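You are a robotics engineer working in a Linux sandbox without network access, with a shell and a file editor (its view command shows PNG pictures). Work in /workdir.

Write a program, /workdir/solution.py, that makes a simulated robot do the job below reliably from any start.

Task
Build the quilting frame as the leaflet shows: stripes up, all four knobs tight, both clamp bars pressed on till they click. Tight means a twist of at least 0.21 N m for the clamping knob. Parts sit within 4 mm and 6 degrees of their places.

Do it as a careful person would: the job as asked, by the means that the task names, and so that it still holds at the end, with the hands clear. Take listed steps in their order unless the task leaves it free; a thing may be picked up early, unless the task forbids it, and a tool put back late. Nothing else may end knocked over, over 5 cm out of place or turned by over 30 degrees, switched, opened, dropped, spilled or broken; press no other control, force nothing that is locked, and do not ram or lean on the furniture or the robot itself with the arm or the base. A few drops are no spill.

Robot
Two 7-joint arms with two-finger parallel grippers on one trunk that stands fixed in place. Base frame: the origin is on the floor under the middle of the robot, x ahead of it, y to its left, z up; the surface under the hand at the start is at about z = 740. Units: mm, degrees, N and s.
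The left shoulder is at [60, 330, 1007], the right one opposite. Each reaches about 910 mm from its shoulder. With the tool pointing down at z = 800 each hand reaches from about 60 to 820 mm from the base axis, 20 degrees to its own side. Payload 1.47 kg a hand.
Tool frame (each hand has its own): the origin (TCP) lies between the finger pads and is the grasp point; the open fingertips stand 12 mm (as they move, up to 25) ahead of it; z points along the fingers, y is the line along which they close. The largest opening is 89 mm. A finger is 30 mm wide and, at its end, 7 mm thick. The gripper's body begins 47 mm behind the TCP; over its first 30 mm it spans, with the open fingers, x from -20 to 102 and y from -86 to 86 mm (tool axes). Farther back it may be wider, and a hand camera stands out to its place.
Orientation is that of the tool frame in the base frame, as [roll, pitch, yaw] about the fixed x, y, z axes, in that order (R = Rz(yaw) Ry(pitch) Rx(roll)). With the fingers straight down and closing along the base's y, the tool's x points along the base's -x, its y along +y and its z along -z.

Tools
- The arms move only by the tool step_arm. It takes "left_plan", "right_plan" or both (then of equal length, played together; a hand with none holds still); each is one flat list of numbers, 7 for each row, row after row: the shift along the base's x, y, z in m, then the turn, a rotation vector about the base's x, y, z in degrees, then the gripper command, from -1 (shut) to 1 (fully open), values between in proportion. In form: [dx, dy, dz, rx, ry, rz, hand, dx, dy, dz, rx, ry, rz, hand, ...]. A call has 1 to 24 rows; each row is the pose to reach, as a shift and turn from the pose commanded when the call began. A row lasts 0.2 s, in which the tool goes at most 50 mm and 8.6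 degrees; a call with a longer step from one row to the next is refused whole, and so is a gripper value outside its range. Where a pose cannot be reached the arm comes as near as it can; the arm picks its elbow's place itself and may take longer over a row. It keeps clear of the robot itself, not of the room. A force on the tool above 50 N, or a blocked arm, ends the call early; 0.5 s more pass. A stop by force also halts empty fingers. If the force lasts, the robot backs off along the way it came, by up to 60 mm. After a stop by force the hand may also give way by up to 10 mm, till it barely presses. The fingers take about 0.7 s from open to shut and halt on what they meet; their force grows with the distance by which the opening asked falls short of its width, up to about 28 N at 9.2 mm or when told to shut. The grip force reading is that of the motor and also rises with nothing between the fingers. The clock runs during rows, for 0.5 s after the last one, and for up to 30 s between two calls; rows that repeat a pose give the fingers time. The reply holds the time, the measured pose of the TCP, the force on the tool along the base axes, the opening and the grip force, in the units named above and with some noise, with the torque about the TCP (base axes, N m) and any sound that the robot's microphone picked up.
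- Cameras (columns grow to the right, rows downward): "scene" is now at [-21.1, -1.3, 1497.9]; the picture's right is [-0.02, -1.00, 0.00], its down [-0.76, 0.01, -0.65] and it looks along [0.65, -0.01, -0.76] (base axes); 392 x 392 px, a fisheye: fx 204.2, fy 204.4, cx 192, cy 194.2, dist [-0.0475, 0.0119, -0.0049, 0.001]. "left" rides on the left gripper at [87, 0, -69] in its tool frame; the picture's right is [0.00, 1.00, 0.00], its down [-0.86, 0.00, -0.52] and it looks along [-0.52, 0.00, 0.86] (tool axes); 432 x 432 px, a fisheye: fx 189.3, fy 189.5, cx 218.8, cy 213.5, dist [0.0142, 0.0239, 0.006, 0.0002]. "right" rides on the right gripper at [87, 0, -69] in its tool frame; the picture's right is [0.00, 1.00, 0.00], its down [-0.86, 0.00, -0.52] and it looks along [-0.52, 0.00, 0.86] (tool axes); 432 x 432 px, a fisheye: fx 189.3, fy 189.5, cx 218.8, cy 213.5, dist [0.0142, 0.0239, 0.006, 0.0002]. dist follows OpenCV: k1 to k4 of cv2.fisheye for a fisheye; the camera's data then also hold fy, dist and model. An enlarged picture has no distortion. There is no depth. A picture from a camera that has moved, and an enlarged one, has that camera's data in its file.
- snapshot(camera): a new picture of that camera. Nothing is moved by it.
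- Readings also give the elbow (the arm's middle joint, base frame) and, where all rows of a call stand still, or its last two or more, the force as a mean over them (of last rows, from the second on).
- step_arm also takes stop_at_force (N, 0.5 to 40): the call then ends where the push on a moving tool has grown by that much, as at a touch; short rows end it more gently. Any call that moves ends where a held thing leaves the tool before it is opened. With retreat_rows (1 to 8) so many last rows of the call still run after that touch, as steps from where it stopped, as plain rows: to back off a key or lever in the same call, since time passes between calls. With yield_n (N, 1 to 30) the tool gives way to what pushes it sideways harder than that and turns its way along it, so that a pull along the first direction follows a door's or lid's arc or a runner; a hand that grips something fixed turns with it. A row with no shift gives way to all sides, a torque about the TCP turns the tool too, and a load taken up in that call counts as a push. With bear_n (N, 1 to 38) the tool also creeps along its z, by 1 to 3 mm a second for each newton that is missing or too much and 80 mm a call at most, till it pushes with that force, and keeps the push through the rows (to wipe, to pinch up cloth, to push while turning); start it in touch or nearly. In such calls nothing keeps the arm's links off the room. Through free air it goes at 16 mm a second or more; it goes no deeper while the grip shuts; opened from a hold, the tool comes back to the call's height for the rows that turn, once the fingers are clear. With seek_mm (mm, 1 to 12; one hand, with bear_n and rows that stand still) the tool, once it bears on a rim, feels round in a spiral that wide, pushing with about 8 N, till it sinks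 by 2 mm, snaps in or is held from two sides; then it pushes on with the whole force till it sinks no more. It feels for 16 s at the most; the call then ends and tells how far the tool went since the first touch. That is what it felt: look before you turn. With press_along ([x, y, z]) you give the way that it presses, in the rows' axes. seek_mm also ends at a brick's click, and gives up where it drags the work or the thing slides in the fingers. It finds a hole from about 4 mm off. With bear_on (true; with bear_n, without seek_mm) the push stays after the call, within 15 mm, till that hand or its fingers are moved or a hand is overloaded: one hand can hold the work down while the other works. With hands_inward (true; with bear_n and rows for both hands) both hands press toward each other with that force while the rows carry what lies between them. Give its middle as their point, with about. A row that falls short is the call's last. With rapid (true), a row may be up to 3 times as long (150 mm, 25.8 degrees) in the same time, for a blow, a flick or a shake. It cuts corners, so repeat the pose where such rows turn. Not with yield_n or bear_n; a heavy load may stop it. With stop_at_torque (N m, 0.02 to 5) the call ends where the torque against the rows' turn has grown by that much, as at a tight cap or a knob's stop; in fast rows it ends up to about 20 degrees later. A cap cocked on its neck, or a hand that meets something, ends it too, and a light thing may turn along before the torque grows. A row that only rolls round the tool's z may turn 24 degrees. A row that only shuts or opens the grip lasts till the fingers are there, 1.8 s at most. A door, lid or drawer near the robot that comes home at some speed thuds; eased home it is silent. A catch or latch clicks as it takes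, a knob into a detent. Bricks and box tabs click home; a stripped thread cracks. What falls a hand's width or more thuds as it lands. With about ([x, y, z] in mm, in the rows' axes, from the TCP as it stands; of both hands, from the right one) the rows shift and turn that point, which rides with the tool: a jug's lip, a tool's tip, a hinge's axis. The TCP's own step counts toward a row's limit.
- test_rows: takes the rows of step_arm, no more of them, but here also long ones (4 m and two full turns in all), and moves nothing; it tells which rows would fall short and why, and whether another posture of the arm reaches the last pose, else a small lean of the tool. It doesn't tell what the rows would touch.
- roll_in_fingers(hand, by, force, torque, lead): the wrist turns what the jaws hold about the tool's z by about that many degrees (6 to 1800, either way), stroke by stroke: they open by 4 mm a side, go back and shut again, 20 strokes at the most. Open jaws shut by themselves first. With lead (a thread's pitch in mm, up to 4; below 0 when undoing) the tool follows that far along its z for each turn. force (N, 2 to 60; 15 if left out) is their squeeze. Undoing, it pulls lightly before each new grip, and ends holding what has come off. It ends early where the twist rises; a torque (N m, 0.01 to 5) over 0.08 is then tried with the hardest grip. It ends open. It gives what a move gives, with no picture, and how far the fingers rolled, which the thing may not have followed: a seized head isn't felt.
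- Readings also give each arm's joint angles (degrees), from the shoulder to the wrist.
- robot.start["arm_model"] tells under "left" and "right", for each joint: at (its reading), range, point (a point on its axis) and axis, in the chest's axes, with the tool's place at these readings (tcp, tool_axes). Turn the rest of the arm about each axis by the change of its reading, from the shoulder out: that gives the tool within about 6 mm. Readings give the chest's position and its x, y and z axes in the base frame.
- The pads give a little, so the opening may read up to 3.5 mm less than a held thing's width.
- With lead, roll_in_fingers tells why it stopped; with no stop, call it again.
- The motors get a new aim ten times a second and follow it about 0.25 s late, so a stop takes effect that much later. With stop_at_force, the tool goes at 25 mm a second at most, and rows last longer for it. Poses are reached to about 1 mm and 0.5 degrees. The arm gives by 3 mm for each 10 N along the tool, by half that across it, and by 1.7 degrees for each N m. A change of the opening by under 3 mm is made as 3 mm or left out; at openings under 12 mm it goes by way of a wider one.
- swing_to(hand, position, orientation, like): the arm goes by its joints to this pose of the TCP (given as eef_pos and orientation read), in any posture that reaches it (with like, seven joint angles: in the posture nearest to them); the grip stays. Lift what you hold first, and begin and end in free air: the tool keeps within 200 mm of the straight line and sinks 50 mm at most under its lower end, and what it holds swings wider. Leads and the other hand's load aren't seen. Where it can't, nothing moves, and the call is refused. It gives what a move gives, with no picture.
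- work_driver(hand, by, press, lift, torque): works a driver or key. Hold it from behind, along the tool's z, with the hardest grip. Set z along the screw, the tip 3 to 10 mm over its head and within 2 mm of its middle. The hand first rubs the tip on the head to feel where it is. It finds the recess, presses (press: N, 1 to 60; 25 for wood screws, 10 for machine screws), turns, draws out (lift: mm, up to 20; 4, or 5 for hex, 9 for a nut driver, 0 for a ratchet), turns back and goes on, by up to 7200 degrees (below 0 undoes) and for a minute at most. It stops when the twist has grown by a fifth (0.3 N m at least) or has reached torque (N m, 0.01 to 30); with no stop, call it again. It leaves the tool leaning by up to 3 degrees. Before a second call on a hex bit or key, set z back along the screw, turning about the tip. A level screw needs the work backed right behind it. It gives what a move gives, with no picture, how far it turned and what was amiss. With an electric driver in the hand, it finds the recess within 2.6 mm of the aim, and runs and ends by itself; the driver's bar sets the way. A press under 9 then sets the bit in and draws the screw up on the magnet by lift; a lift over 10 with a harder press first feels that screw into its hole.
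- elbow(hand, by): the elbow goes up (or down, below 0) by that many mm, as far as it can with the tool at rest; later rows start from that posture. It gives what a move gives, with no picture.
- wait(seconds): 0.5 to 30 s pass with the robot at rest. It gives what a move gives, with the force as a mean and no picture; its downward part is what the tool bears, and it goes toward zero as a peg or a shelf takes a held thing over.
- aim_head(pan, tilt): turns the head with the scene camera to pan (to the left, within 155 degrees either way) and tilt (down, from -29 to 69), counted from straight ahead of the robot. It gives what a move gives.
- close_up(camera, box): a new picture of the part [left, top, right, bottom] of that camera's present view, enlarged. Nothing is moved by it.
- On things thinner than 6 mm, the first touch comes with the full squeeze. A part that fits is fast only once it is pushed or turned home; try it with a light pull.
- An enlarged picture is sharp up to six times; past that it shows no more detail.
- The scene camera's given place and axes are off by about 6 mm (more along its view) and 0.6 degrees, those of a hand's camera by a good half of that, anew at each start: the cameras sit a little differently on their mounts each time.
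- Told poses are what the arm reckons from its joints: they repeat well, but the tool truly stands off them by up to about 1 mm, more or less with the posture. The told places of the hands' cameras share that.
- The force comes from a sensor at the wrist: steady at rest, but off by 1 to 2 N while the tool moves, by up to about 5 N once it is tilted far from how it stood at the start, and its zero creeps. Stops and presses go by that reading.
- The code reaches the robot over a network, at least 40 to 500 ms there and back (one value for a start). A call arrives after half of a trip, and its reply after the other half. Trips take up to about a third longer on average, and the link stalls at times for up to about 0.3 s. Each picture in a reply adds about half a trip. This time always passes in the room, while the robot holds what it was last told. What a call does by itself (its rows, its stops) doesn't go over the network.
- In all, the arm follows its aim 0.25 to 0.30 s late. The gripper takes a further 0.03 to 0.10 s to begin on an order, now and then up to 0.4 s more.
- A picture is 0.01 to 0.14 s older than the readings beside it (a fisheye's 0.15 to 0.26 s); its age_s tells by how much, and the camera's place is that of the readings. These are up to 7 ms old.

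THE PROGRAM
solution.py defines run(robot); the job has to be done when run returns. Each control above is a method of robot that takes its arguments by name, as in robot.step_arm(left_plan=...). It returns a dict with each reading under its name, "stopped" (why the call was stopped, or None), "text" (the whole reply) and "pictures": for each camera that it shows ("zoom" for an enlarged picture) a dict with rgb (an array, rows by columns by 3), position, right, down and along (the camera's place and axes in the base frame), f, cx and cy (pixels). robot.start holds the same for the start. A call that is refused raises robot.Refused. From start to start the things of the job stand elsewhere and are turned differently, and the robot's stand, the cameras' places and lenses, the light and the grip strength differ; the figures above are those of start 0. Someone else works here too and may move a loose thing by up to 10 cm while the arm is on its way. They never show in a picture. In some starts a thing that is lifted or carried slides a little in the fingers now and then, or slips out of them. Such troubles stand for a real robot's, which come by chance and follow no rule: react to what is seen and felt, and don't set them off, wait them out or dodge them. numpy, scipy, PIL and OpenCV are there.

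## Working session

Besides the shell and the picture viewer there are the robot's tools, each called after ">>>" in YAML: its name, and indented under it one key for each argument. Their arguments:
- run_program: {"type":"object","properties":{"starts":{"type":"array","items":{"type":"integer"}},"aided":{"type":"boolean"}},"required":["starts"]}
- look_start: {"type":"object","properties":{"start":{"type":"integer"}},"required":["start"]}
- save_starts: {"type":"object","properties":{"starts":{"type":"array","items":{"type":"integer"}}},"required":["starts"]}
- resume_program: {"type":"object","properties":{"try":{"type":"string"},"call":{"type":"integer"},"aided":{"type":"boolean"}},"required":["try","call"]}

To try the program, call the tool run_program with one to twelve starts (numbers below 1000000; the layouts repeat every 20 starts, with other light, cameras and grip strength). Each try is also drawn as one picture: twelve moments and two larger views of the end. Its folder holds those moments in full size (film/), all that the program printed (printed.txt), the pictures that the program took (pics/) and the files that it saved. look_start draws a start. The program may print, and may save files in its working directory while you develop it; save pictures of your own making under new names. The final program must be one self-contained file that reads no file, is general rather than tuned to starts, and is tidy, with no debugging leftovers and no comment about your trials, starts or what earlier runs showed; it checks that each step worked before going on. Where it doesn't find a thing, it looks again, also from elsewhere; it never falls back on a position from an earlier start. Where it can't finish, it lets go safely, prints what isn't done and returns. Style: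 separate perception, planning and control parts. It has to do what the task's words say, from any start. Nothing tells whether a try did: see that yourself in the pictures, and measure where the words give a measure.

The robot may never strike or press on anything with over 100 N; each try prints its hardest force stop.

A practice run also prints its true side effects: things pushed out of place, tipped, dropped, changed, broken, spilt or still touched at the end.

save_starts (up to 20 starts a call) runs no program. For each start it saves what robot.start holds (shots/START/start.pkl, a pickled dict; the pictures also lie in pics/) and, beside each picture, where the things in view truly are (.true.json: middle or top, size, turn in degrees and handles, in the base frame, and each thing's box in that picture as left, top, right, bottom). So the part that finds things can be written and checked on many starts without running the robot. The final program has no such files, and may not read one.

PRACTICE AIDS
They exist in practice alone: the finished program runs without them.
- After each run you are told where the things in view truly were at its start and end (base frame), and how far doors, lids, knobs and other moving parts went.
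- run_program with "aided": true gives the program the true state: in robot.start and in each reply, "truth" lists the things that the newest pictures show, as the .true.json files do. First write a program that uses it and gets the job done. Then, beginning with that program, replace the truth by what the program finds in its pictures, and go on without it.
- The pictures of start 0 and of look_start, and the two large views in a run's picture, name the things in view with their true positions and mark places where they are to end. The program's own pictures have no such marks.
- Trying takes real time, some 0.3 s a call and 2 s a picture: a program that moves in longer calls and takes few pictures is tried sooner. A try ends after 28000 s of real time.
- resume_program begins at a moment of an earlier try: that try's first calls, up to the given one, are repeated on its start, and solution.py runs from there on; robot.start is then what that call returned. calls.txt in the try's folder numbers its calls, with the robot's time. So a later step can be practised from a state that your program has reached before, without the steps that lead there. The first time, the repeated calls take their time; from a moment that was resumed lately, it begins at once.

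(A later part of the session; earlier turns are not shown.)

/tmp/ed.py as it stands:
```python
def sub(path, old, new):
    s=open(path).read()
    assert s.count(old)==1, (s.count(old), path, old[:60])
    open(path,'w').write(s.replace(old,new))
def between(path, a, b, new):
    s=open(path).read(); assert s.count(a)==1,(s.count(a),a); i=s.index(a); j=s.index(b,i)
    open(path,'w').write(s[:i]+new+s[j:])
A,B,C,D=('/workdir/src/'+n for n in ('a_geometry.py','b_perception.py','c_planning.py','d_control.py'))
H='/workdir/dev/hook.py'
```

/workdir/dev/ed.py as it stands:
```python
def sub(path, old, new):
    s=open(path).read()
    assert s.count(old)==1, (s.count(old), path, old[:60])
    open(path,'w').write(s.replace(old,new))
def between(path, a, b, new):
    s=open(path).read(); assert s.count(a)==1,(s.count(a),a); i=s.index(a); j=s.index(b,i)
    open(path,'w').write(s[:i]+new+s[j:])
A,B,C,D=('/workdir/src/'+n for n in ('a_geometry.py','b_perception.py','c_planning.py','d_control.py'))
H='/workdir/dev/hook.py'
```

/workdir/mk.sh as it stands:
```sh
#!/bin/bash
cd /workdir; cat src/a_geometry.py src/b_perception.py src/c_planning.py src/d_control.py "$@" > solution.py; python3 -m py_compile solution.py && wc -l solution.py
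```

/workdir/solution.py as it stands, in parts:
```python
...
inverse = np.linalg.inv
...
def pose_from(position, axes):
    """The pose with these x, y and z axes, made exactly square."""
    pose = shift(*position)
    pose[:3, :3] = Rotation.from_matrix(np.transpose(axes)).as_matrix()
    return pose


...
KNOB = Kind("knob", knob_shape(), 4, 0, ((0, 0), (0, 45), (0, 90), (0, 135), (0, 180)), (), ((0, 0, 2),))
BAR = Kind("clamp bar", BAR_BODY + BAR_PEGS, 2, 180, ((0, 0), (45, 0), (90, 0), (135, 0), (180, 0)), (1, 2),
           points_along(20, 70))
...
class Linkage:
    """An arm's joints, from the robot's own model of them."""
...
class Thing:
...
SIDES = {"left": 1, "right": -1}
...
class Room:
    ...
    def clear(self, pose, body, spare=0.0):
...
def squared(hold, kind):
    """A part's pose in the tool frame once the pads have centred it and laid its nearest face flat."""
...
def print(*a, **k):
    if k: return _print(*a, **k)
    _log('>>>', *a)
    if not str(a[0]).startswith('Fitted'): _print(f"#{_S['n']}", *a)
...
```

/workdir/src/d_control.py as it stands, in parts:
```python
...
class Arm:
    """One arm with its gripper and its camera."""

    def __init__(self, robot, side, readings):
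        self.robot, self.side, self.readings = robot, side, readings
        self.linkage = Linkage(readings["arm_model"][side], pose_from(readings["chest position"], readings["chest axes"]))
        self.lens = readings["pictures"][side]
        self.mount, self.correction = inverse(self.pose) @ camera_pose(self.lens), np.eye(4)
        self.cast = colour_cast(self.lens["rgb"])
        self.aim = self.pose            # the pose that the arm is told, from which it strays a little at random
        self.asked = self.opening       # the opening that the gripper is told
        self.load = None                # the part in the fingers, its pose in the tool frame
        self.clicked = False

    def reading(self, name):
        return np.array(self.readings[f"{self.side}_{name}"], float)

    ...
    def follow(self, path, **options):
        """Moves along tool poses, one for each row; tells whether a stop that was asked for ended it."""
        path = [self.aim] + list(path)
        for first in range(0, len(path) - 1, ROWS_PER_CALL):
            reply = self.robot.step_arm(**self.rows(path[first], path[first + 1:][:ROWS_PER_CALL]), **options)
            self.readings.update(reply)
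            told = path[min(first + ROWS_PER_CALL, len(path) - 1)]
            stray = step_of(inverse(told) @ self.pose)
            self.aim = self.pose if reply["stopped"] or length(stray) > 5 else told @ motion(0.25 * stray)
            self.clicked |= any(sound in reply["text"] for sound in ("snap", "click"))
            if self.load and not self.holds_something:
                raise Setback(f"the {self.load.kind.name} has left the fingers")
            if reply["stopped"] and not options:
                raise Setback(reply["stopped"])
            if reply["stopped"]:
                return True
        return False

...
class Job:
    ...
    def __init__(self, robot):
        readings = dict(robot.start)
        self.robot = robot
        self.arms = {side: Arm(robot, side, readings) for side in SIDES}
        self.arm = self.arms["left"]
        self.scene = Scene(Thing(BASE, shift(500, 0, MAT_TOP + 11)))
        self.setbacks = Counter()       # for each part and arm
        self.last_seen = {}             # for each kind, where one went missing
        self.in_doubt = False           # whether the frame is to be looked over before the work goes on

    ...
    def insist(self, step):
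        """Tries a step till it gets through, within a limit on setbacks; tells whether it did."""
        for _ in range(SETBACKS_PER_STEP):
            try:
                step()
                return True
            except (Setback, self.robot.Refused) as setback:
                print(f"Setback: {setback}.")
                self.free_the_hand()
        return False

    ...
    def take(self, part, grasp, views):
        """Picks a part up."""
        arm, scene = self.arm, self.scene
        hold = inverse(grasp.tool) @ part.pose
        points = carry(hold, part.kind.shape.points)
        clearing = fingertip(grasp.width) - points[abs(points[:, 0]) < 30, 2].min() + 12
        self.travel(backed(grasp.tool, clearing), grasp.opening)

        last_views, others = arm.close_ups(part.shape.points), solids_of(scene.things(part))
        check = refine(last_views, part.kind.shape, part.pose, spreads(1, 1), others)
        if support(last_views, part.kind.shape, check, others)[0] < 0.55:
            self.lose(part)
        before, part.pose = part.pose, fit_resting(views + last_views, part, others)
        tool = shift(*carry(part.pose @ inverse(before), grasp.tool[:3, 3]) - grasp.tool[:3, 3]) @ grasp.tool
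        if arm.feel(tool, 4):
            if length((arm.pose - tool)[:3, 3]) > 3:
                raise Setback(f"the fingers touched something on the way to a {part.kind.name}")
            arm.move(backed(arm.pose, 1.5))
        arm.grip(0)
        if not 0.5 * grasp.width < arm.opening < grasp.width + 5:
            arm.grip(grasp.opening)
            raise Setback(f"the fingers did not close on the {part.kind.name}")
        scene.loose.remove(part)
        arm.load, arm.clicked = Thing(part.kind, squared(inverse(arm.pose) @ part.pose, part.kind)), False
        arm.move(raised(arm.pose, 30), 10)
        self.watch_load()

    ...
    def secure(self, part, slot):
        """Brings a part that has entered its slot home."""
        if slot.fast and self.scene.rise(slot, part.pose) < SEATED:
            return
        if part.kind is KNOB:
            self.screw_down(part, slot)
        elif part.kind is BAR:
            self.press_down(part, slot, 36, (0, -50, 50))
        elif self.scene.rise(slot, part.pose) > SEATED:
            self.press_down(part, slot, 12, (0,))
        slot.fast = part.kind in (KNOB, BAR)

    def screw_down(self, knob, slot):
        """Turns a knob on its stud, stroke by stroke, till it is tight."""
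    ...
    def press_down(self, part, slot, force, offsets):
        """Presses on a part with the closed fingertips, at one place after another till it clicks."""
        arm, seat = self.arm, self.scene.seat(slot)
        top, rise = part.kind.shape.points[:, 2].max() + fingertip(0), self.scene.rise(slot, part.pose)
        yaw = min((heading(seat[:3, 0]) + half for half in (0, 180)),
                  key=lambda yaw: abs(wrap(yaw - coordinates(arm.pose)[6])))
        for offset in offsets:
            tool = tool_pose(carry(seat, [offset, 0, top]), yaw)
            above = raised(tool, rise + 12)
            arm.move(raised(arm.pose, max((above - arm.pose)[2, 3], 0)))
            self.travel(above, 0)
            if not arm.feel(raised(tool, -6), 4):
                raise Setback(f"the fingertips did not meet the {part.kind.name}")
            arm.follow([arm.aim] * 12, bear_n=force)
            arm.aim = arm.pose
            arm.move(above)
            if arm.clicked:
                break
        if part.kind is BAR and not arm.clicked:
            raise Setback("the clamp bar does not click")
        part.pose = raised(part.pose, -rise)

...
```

```bash
cd /workdir/dev; python3 - <<'E'
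from ed import *
sub(D, '''    def __init__(self, robot, side, readings):
        self.robot, self.side, self.readings = robot, side, readings
        self.linkage = Linkage(readings["arm_model"][side], pose_from(readings["chest position"], readings["chest axes"]))
''', '''    def __init__(self, robot, side, readings, clicks):
        self.robot, self.side, self.readings, self.clicks = robot, side, readings, clicks
        chest = pose_from(readings["chest position"], readings["chest axes"])
        self.linkage = Linkage(readings["arm_model"][side], chest)
''')
sub(D, '''        self.clicked = False

    def reading''', '''
    def reading''')
sub(D, '''            self.clicked |= any(sound in reply["text"] for sound in ("snap", "click"))
''', '''            self.clicks += [sound for sound in ("snap", "click") if sound in reply["text"]]
''')
sub(D, '''        self.robot = robot
        self.arms = {side: Arm(robot, side, readings) for side in SIDES}
''', '''        self.troubles = Setback, robot.Refused, ValueError      # the last comes from a fit with nothing to go by
        self.clicks = []                # those heard since the part in hand was picked up
        self.arms = {side: Arm(robot, side, readings, self.clicks) for side in SIDES}
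''')
s = open(D).read().replace('(Setback, self.robot.Refused)', 'self.troubles'); open(D, 'w').write(s)
sub(D, '''        arm.load, arm.clicked = Thing(part.kind, squared(inverse(arm.pose) @ part.pose, part.kind)), False
''', '''        self.clicks.clear()
        arm.load = Thing(part.kind, squared(inverse(arm.pose) @ part.pose, part.kind))
''')
sub(D, '''            if arm.clicked:
                break
        if part.kind is BAR and not arm.clicked:''', '''            if self.clicks:
                break
        if part.kind is BAR and not self.clicks:''')
sub(D, '''        slot.fast = part.kind in (KNOB, BAR)
''', '''        slot.fast = part.kind in (KNOB, BAR)
        self.clicks.clear()
''')
E
cd ..; ./mk.sh; awk 'length>120 {print FILENAME": "FNR": "length}' src/*.py; python3 -m pyflakes solution.py; python3 -m pycodestyle --max-line-length=120 solution.py | head; grep -n "self.robot" src/d_control.py
```

```text
2062 solution.py
src/b_perception.py: 142: 121
src/b_perception.py: 329: 121
src/c_planning.py: 205: 122
src/c_planning.py: 362: 124
src/c_planning.py: 415: 127
src/c_planning.py: 459: 121
src/d_control.py: 74: 123
src/d_control.py: 149: 121
src/d_control.py: 170: 124
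src/d_control.py: 410: 127
30:        self.robot, self.side, self.readings, self.clicks = robot, side, readings, clicks
84:            return not some or "every row is in reach" in self.robot.test_rows(**self.rows(self.aim, some))["text"]
85:        except self.robot.Refused:
92:            reply = self.robot.step_arm(**self.rows(path[first], path[first + 1:][:ROWS_PER_CALL]), **options)
112:        reply = self.robot.swing_to(hand=self.side, position=goal[:3, 3].tolist(), orientation=orientation.tolist(),
153:        picture = self.robot.snapshot(camera=self.side)["pictures"][self.side]
168:        pictures = [self.robot.close_up(camera=self.side, box=box)["pictures"]["zoom"] for box in boxes]
python3.13: No module named pyflakes
python3.13: No module named pycodestyle
```

```bash
cd /workdir; for x in b:142 b:329 c:205 c:362 c:415 c:459 d:74 d:149 d:170 d:410; do f=$(ls src/${x%%:*}_*.py); sed -n "${x##*:}p" $f; done; python3 - <<'E'
import ast,re
src=open('/workdir/solution.py').read(); t=ast.parse(src)
names=[n.name for n in ast.walk(t) if isinstance(n,(ast.FunctionDef,ast.ClassDef))]
for n in t.body:
    if isinstance(n,ast.Assign):
        names+=[x.id for tg in n.targets for x in ast.walk(tg) if isinstance(x,ast.Name)]
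    if isinstance(n,(ast.Import,ast.ImportFrom)): names+=[a.asname or a.name for a in n.names]
print([n for n in set(names) if len(re.findall(r'\b'+n+r'\b',src))<2])
for f in ast.walk(t):
    if isinstance(f,ast.FunctionDef):
        st={x.id for x in ast.walk(f) if isinstance(x,ast.Name) and isinstance(x.ctx,ast.Store)}|{a.arg for a in f.args.args}
        ld={x.id for x in ast.walk(f) if isinstance(x,ast.Name) and isinstance(x.ctx,ast.Load)}
        if st-ld-{'_','self'}: print(f.name,st-ld-{'_','self'})
E
```

```text
            return self.sees(world) & ~blocked(eye, points, shape.solids, -0.4) & ~blocked(self.eye, world, others, -0.4)
    for yaw in np.arange(0, (360 if any(lay) else kind.symmetry) + 1e-3, min(np.degrees(2.5 * 2 ** level / radius), 30)):
    """Ways up, across and down, as low as is clear: level or sloping, with the tool turning the short or the long way."""
    costs = [strain(side, raised(tool, slot.entry)) + wrist_cost(side, tool, SIDES[side] * 145 * is_knob) for tool in tools]
        places = [(cost, shift(*spot - heights.min() * Z) @ turn(Z, yaw)) for spot, cost in spots for yaw in range(0, 360, 30)]
                    - SIDES[side] * (seat + part.position)[1] / 1000 + 8 * setbacks[part, side], side) for side in SIDES)
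        return np.concatenate([hand_cloud(opening, opening), cloud((self.load.shape if self.load else NOTHING).points, 3)])
        solids = hand_shape(round(self.opening)).solids[:8] + (self.load.shape.solids if self.load and with_load else [])
                     picture["f"], (picture["cx"], picture["cy"]), length(rays).mean(), self.in_the_way(picture, with_load))
        poses = {side: camera_at([*middle[:2], 1060], outward_yaw(side, middle) + RANDOM.uniform(-130, 130)) for side in SIDES}
['__add__']
```

```bash
cd /workdir && ls && wc -l src/*.py && awk 'length>120{print FILENAME": "FNR": "$0}' src/*.py
```

```text
__pycache__
brief.sh
dev
m0.png
m1.png
mk.sh
pics
runs
shots
solution.py
src
start0
tr.sh
truths.py
  344 src/a_geometry.py
  513 src/b_perception.py
  482 src/c_planning.py
  723 src/d_control.py
 2062 total
src/b_perception.py: 142:             return self.sees(world) & ~blocked(eye, points, shape.solids, -0.4) & ~blocked(self.eye, world, others, -0.4)
src/b_perception.py: 329:     for yaw in np.arange(0, (360 if any(lay) else kind.symmetry) + 1e-3, min(np.degrees(2.5 * 2 ** level / radius), 30)):
src/c_planning.py: 205:     """Ways up, across and down, as low as is clear: level or sloping, with the tool turning the short or the long way."""
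src/c_planning.py: 362:     costs = [strain(side, raised(tool, slot.entry)) + wrist_cost(side, tool, SIDES[side] * 145 * is_knob) for tool in tools]
src/c_planning.py: 415:         places = [(cost, shift(*spot - heights.min() * Z) @ turn(Z, yaw)) for spot, cost in spots for yaw in range(0, 360, 30)]
src/c_planning.py: 459:                     - SIDES[side] * (seat + part.position)[1] / 1000 + 8 * setbacks[part, side], side) for side in SIDES)
src/d_control.py: 74:         return np.concatenate([hand_cloud(opening, opening), cloud((self.load.shape if self.load else NOTHING).points, 3)])
src/d_control.py: 149:         solids = hand_shape(round(self.opening)).solids[:8] + (self.load.shape.solids if self.load and with_load else [])
src/d_control.py: 170:                      picture["f"], (picture["cx"], picture["cy"]), length(rays).mean(), self.in_the_way(picture, with_load))
src/d_control.py: 410:         poses = {side: camera_at([*middle[:2], 1060], outward_yaw(side, middle) + RANDOM.uniform(-130, 130)) for side in SIDES}
```

```bash
cd /workdir && cat src/a_geometry.py
```

```text
"""Builds the quilting frame: four legs, two short rails, two long rails, four knobs, two clamp bars.

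Lengths are in mm and angles in degrees. A pose is a 4 x 4 matrix, in the robot's base frame unless
its name says otherwise. The file has four parts: models, perception, planning and control.
"""
import itertools
from collections import Counter
from dataclasses import dataclass
from functools import lru_cache, partial

import cv2
import numpy as np
from scipy.optimize import least_squares
from scipy.spatial import KDTree
from scipy.spatial.transform import Rotation

# ======================================================================================
# Models: geometry, the parts, the hand
# ======================================================================================

X, Y, Z = np.eye(3)
inverse = np.linalg.inv


def length(v):
    return np.linalg.norm(v, axis=-1)


def unit(v):
    return np.asarray(v, float) / np.maximum(length(v), 1e-12)[..., None]


def wrap(angle):
    return (angle + 180.0) % 360.0 - 180.0


def angle_between(a, b):
    return float(np.degrees(np.arccos(np.clip(unit(a) @ unit(b), -1, 1))))


def heading(v):
    return float(np.degrees(np.arctan2(v[1], v[0])))


def motion(step):
    """The pose (or poses) for a shift and a rotation vector, six numbers each."""
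    step = np.asarray(step, float)
    result = np.zeros(step.shape[:-1] + (4, 4))
    result[..., :3, :3] = Rotation.from_rotvec(step[..., 3:], degrees=True).as_matrix()
    result[..., :3, 3] = step[..., :3]
    result[..., 3, 3] = 1
    return result


def step_of(pose):
    """The shift and the rotation vector of a pose."""
    return np.r_[pose[:3, 3], Rotation.from_matrix(pose[:3, :3]).as_rotvec(degrees=True)]


def shift(x, y, z):
    return motion([x, y, z, 0, 0, 0])


def turn(axis, angle):
    return motion(np.r_[0, 0, 0, unit(axis) * angle])


def placed(pose, position):
    """The same orientation at another position."""
    result = np.array(pose)
    result[..., :3, 3] = position
    return result


def pose_from(position, axes):
    """The pose with these x, y and z axes, made exactly square."""
    pose = shift(*position)
    pose[:3, :3] = Rotation.from_matrix(np.transpose(axes)).as_matrix()
    return pose


def turn_onto(a, b):
    """The smallest rotation that brings direction a onto direction b."""
    axis = np.cross(a, b)
    if length(axis) < 1e-9:
        axis = np.cross(a, X if abs(unit(a)[0]) < 0.9 else Y)
    return turn(axis, angle_between(a, b))


def carry(pose, points):
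    return np.asarray(points, float) @ pose[:3, :3].T + pose[:3, 3]


def tilt(pose):
    return angle_between(pose[:3, 2], Z)


PAINTS = WOOD, BROWN, MAROON, PURPLE, TEAL, STRIPES, GREY, DARK = range(8)


@dataclass
class Shape:
    """A union of convex solids, with samples along its edges and on its faces."""
    edges: np.ndarray   # point, tangent, the normals of the two faces that meet there, and the way to
    #                     the middle of the edge's rounding
    skin: np.ndarray    # point and normal
    paint: np.ndarray   # the paint at each skin sample
    solids: list        # each as planes: outward normal and offset

    def __add__(self, other):
        return Shape(np.concatenate([self.edges, other.edges]), np.concatenate([self.skin, other.skin]),
                     np.concatenate([self.paint, other.paint]), self.solids + other.solids)

    def at(self, pose):
        edges, skin = self.edges @ pose[:3, :3].T, self.skin @ pose[:3, :3].T
        edges[:, 0] += pose[:3, 3]
        skin[:, 0] += pose[:3, 3]
        back = inverse(pose)
        return Shape(edges, skin, self.paint, [planes @ back for planes in self.solids])

    @property
    def points(self):
        return np.concatenate([self.edges[:, 0], self.skin[:, 0]])


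NOTHING = Shape(np.zeros((0, 5, 3)), np.zeros((0, 2, 3)), np.zeros(0, int), [])


def union(shapes):
    return sum(shapes, NOTHING)


def along(a, b, spacing):
    """Evenly spread points between a and b."""
    count = max(1, int(round(length(b - a) / spacing)))
    return a + (b - a) * ((np.arange(count) + 0.5) / count)[:, None]


def samples(points, *vectors):
    return np.stack(np.broadcast_arrays(points, *vectors), 1)


def prism(outline, low, high, paint, spacing=4.0, rounding=0.0):
    """A convex counter-clockwise outline drawn out along z; its short edges are sampled more densely."""
    corners = np.c_[outline, np.zeros(len(outline))]
    sides = np.roll(corners, -1, 0) - corners
    normals = unit(np.cross(sides, Z))
    edges, skin = [], []
    for corner, side, normal, before in zip(corners, sides, normals, np.roll(normals, 1, 0)):
        rim = along(corner, corner + side, np.sqrt(length(side) + 2))
        post = along(corner + low * Z, corner + high * Z, np.sqrt(high - low + 2))
        edges += [samples(rim + low * Z, unit(side), normal, -Z, rounding * (Z - normal)),
                  samples(rim + high * Z, unit(side), normal, Z, -rounding * (Z + normal)),
                  samples(post, Z, normal, before, -rounding * (normal + before) * (normal @ before < 0.5))]
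        wall = along(corner, corner + side, 2 * spacing)[:, None] + along(low * Z, high * Z, 2 * spacing)
        skin.append(samples(wall.reshape(-1, 3), normal))
    planes = np.r_[np.c_[normals, -(normals * corners).sum(1)], [[0, 0, 1, -high], [0, 0, -1, low]]]
    near, size = corners.min(0), np.ptp(corners, axis=0)
    cap = (near + along(0 * X, size * X, 1.5 * spacing)[:, None] + along(0 * Y, size * Y, 1.5 * spacing)).reshape(-1, 3)
    cap = cap[depth(planes[:-2], cap) < -1]
    skin = np.concatenate(skin + [samples(cap + low * Z, -Z), samples(cap + high * Z, Z)])
    return Shape(np.concatenate(edges), skin, np.full(len(skin), paint), [planes])


def depth(planes, points):
    """How far each point is outside a convex solid; negative inside."""
    return (points @ planes[:, :3].T + planes[:, 3]).max(-1)


def rectangle(dx, dy, x=0.0, y=0.0):
    return np.array([[-dx, -dy], [dx, -dy], [dx, dy], [-dx, dy]]) / 2 + [x, y]


def circle(diameter, x=0.0, y=0.0, count=16):
    angles = np.arange(count) * 2 * np.pi / count
    return np.c_[np.cos(angles), np.sin(angles)] * diameter / 2 / np.cos(np.pi / count) + [x, y]


def marked(shape, outline, height, paint, spacing=3.5):
    """The shape with a hole's mouth or a patch of paint on its face at that height."""
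    patch = prism(outline, height, height, paint, spacing)
    normal = np.sign(height) * Z
    rim = patch.edges[(patch.edges[:, 3, 2] > 0.5)]
    rim[:, 2:4] = normal
    inside = patch.skin[patch.skin[:, 1] @ normal > 0.5]
    keep = depth(patch.solids[0], shape.skin[:, 0]) > 1
    return Shape(np.concatenate([shape.edges, rim]), np.concatenate([shape.skin[keep], inside]),
                 np.r_[shape.paint[keep], [paint] * len(inside)], shape.solids)


def rail_shape(size, hole):
    shape = prism(rectangle(size, 26), -6, 6, WOOD, 4, 0.3)
    for x, height in itertools.product((-hole, hole), (-6, 6)):
        shape = marked(shape, circle(9.1, x), height, DARK)
    return shape


def long_rail_shape():
    shape = marked(rail_shape(280, 115), rectangle(170, 25.9), 6, STRIPES, 6)
    return marked(marked(shape, circle(8.6, -50), 6, DARK), circle(8.6, 50), 6, DARK)


def base_shape():
    shape = prism(rectangle(190, 280), -11, 11, BROWN, 10, 0.5)
    for x, y in itertools.product((-72, 72), (-115, 115)):
        shape = marked(shape, rectangle(20.8, 20.8, x, y), 11, DARK, 2.5)
    return shape


def knob_shape():
    head = prism(circle(29.6, count=28), -3.3, 8.5, PURPLE, 3, 0.9)
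    boss = prism(circle(19.5, count=24), -8.5, -3.3, PURPLE, 4, 0.9)
    return marked(marked(head + boss, circle(8.5), 8.15, DARK), circle(8.5), -8.15, DARK)


BAR_BODY = prism(rectangle(164.5, 20), -6, 6, TEAL, 3.5, 1.5)
BAR_PEGS = union(prism(circle(4.5, x, count=10), -14, -6, GREY, 3, 0.5) for x in (-50, 50))


def leg_shape():
    return prism(rectangle(20, 20), -54, 21, WOOD, 4, 0.9) + prism(circle(7.9), 21, 55, GREY, 4, 0.6)


def rest_shape():
    ribs = [prism(rectangle(10, 40, x), 3, 14, WOOD, 5) for x in (-72, 72)]
    return prism(rectangle(160, 40), 0, 3, WOOD, 5) + union(ribs)


def leaflet_shape():
    return prism(rectangle(297, 420, 148.5), -1, 1, GREY, 10).at(turn(Y, -63))


@dataclass(eq=False)
class Kind:
    """What is known of one kind of thing. Its z axis points up when it is in its place."""
    name: str
    shape: Shape
    count: int
    symmetry: int                           # it looks the same after so many degrees about its z
    lays: tuple = ((0, 0),)                 # roll and pitch of the ways in which it may lie
    grip_axes: tuple = ()                   # the axes along which the fingers can close on it
    holds: tuple = ((0, 0, 0),)             # points to grip it at, best first
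    two_sided: bool = False                 # it is the same upside down


def points_along(*distances):
    return ((0, 0, 0),) + tuple((sign * x, 0, 0) for x in distances for sign in (1, -1))


MAT = Kind("mat", prism(rectangle(310, 820), -8, 0, MAROON, 25), 1, 180)
LEAFLET = Kind("leaflet", leaflet_shape(), 1, 360)
REST = Kind("bar rest", rest_shape(), 2, 180)
BASE = Kind("base", base_shape(), 1, 180)
LEG = Kind("leg", leg_shape(), 4, 90, ((0, 0), (0, 90)), (0, 1), ((0, 0, -8), (0, 0, 4)))
SHORT_RAIL = Kind("short rail", rail_shape(190, 72), 2, 180, ((0, 0), (90, 0)), (1, 2),
                  points_along(20, 40, 60, 80), two_sided=True)
LONG_RAIL = Kind("long rail", long_rail_shape(), 2, 180, ((0, 0), (90, 0), (180, 0)), (1, 2),
                 points_along(25, 50, 75, 100, 120))
KNOB = Kind("knob", knob_shape(), 4, 0, ((0, 0), (0, 45), (0, 90), (0, 135), (0, 180)), (), ((0, 0, 2),))
BAR = Kind("clamp bar", BAR_BODY + BAR_PEGS, 2, 180, ((0, 0), (45, 0), (90, 0), (135, 0), (180, 0)), (1, 2),
           points_along(20, 70))
PARTS = LEG, SHORT_RAIL, LONG_RAIL, KNOB, BAR

TABLE_TOP = 740.0
MAT_TOP = TABLE_TOP + 8
CAMERA = np.array([87.0, 0.0, -69.0])       # the hand camera's place in the tool frame
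WIDE_OPEN = 89.0
JOINT_MARGINS = 6, 6, 50, 6, 40, 6, 6       # how far planned moves keep from the ends of the joints


def fingertip(opening):
    """How far the fingertips stand ahead of the tool point."""
    return float(np.interp(opening, [30, 50, 73, 89], [25, 22.7, 18, 12]))


@lru_cache(maxsize=None)
def hand_shape(opening):
    """Fingers, palm, camera and wrist in the tool frame; the first six solids are the fingers."""
    gap, tip = opening / 2, fingertip(opening)
    knuckle = float(np.interp(opening, [0, 30, 55, 89], [55, 65, 75, 86]))
    outlines = [(rectangle(7, 12, gap + 3.5, tip - 6), 15), (rectangle(11.5, 28, gap + 5.75, tip - 26), 15),
                ([[gap + 2, -60], [knuckle, -80], [knuckle, -47], [gap + 18, tip - 36], [gap + 2, tip - 38]], 16)]
    sideways = turn([1, 1, 1], 120)
    finger = union(prism(np.array(outline, float), -half, half, DARK, 2.5).at(sideways) for outline, half in outlines)
    body = [(rectangle(40, 104), -80, -47), (rectangle(74, 104), -155, -62), (rectangle(30, 70, -45), -125, -78),
            (rectangle(32, 34, 87), -105, -60), (rectangle(70, 44, 62), -140, -85), (circle(110, count=8), -300, -150)]
    return finger + finger.at(turn(Z, 180)) + union(prism(*solid, DARK, 6.5) for solid in body)


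class Linkage:
    """An arm's joints, from the robot's own model of them."""

    def __init__(self, model, chest):
        self.zero = np.array(model["at"])
        self.limits = np.array(model["range"]) + np.outer(JOINT_MARGINS, [1, -1])
        self.points, self.axes = carry(chest, model["point"]), np.array(model["axis"]) @ chest[:3, :3].T
        self.tool = chest @ pose_from(model["tcp"], model["tool_axes"])

    def chain(self, angles):
        """The tool pose at these joint angles, and a point on each joint's axis with its direction."""
        def turned(poses, vectors):
            return (poses[:, :3, :3] @ vectors[..., None])[..., 0]

        turns = motion(np.c_[0 * self.axes, self.axes * (angles - self.zero)[:, None]])
        turns = placed(turns, self.points - turned(turns, self.points))
        links = np.array(list(itertools.accumulate(turns, np.matmul)))
        return links[-1] @ self.tool, turned(links, self.points) + links[:, :3, 3], turned(links, self.axes)

    def track(self, angles, path, leeway):
        """The joint angles after a path, on which they change as little as they can, as the robot's do.

        None if a pose is out of reach, a joint comes to its end, or a leeway of the arm is used up.
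        """
        tool, points, axes = self.chain(angles)
        least = np.minimum(leeway(tool, points[3]) - 2, 0)
        low, high = np.minimum(self.limits[:, 0], angles - 1), np.maximum(self.limits[:, 1], angles + 1)
        for goal in path:
            for _ in range(15):
                miss = np.r_[np.degrees((goal - tool)[:3, 3] / 1000), step_of(goal @ inverse(tool))[3:]]
                if length(miss) < 0.15:
                    break
                slopes = np.r_[np.cross(axes, tool[:3, 3] - points).T / 1000, axes.T]
                change = slopes.T @ np.linalg.solve(slopes @ slopes.T + 2e-5 * np.eye(6), miss)
                angles = angles + change / max(abs(change).max() / 6, 1)
                tool, points, axes = self.chain(angles)
            if length(miss) > 0.3 or any(leeway(tool, points[3]) < least) or any((angles < low) | (angles > high)):
                return None
        return angles


@dataclass(eq=False)
class Thing:
    kind: Kind
    pose: np.ndarray
    score: float = 0.0

    @property
    def shape(self):
        return self.kind.shape.at(self.pose)

    @property
    def position(self):
        return self.pose[:3, 3]
```

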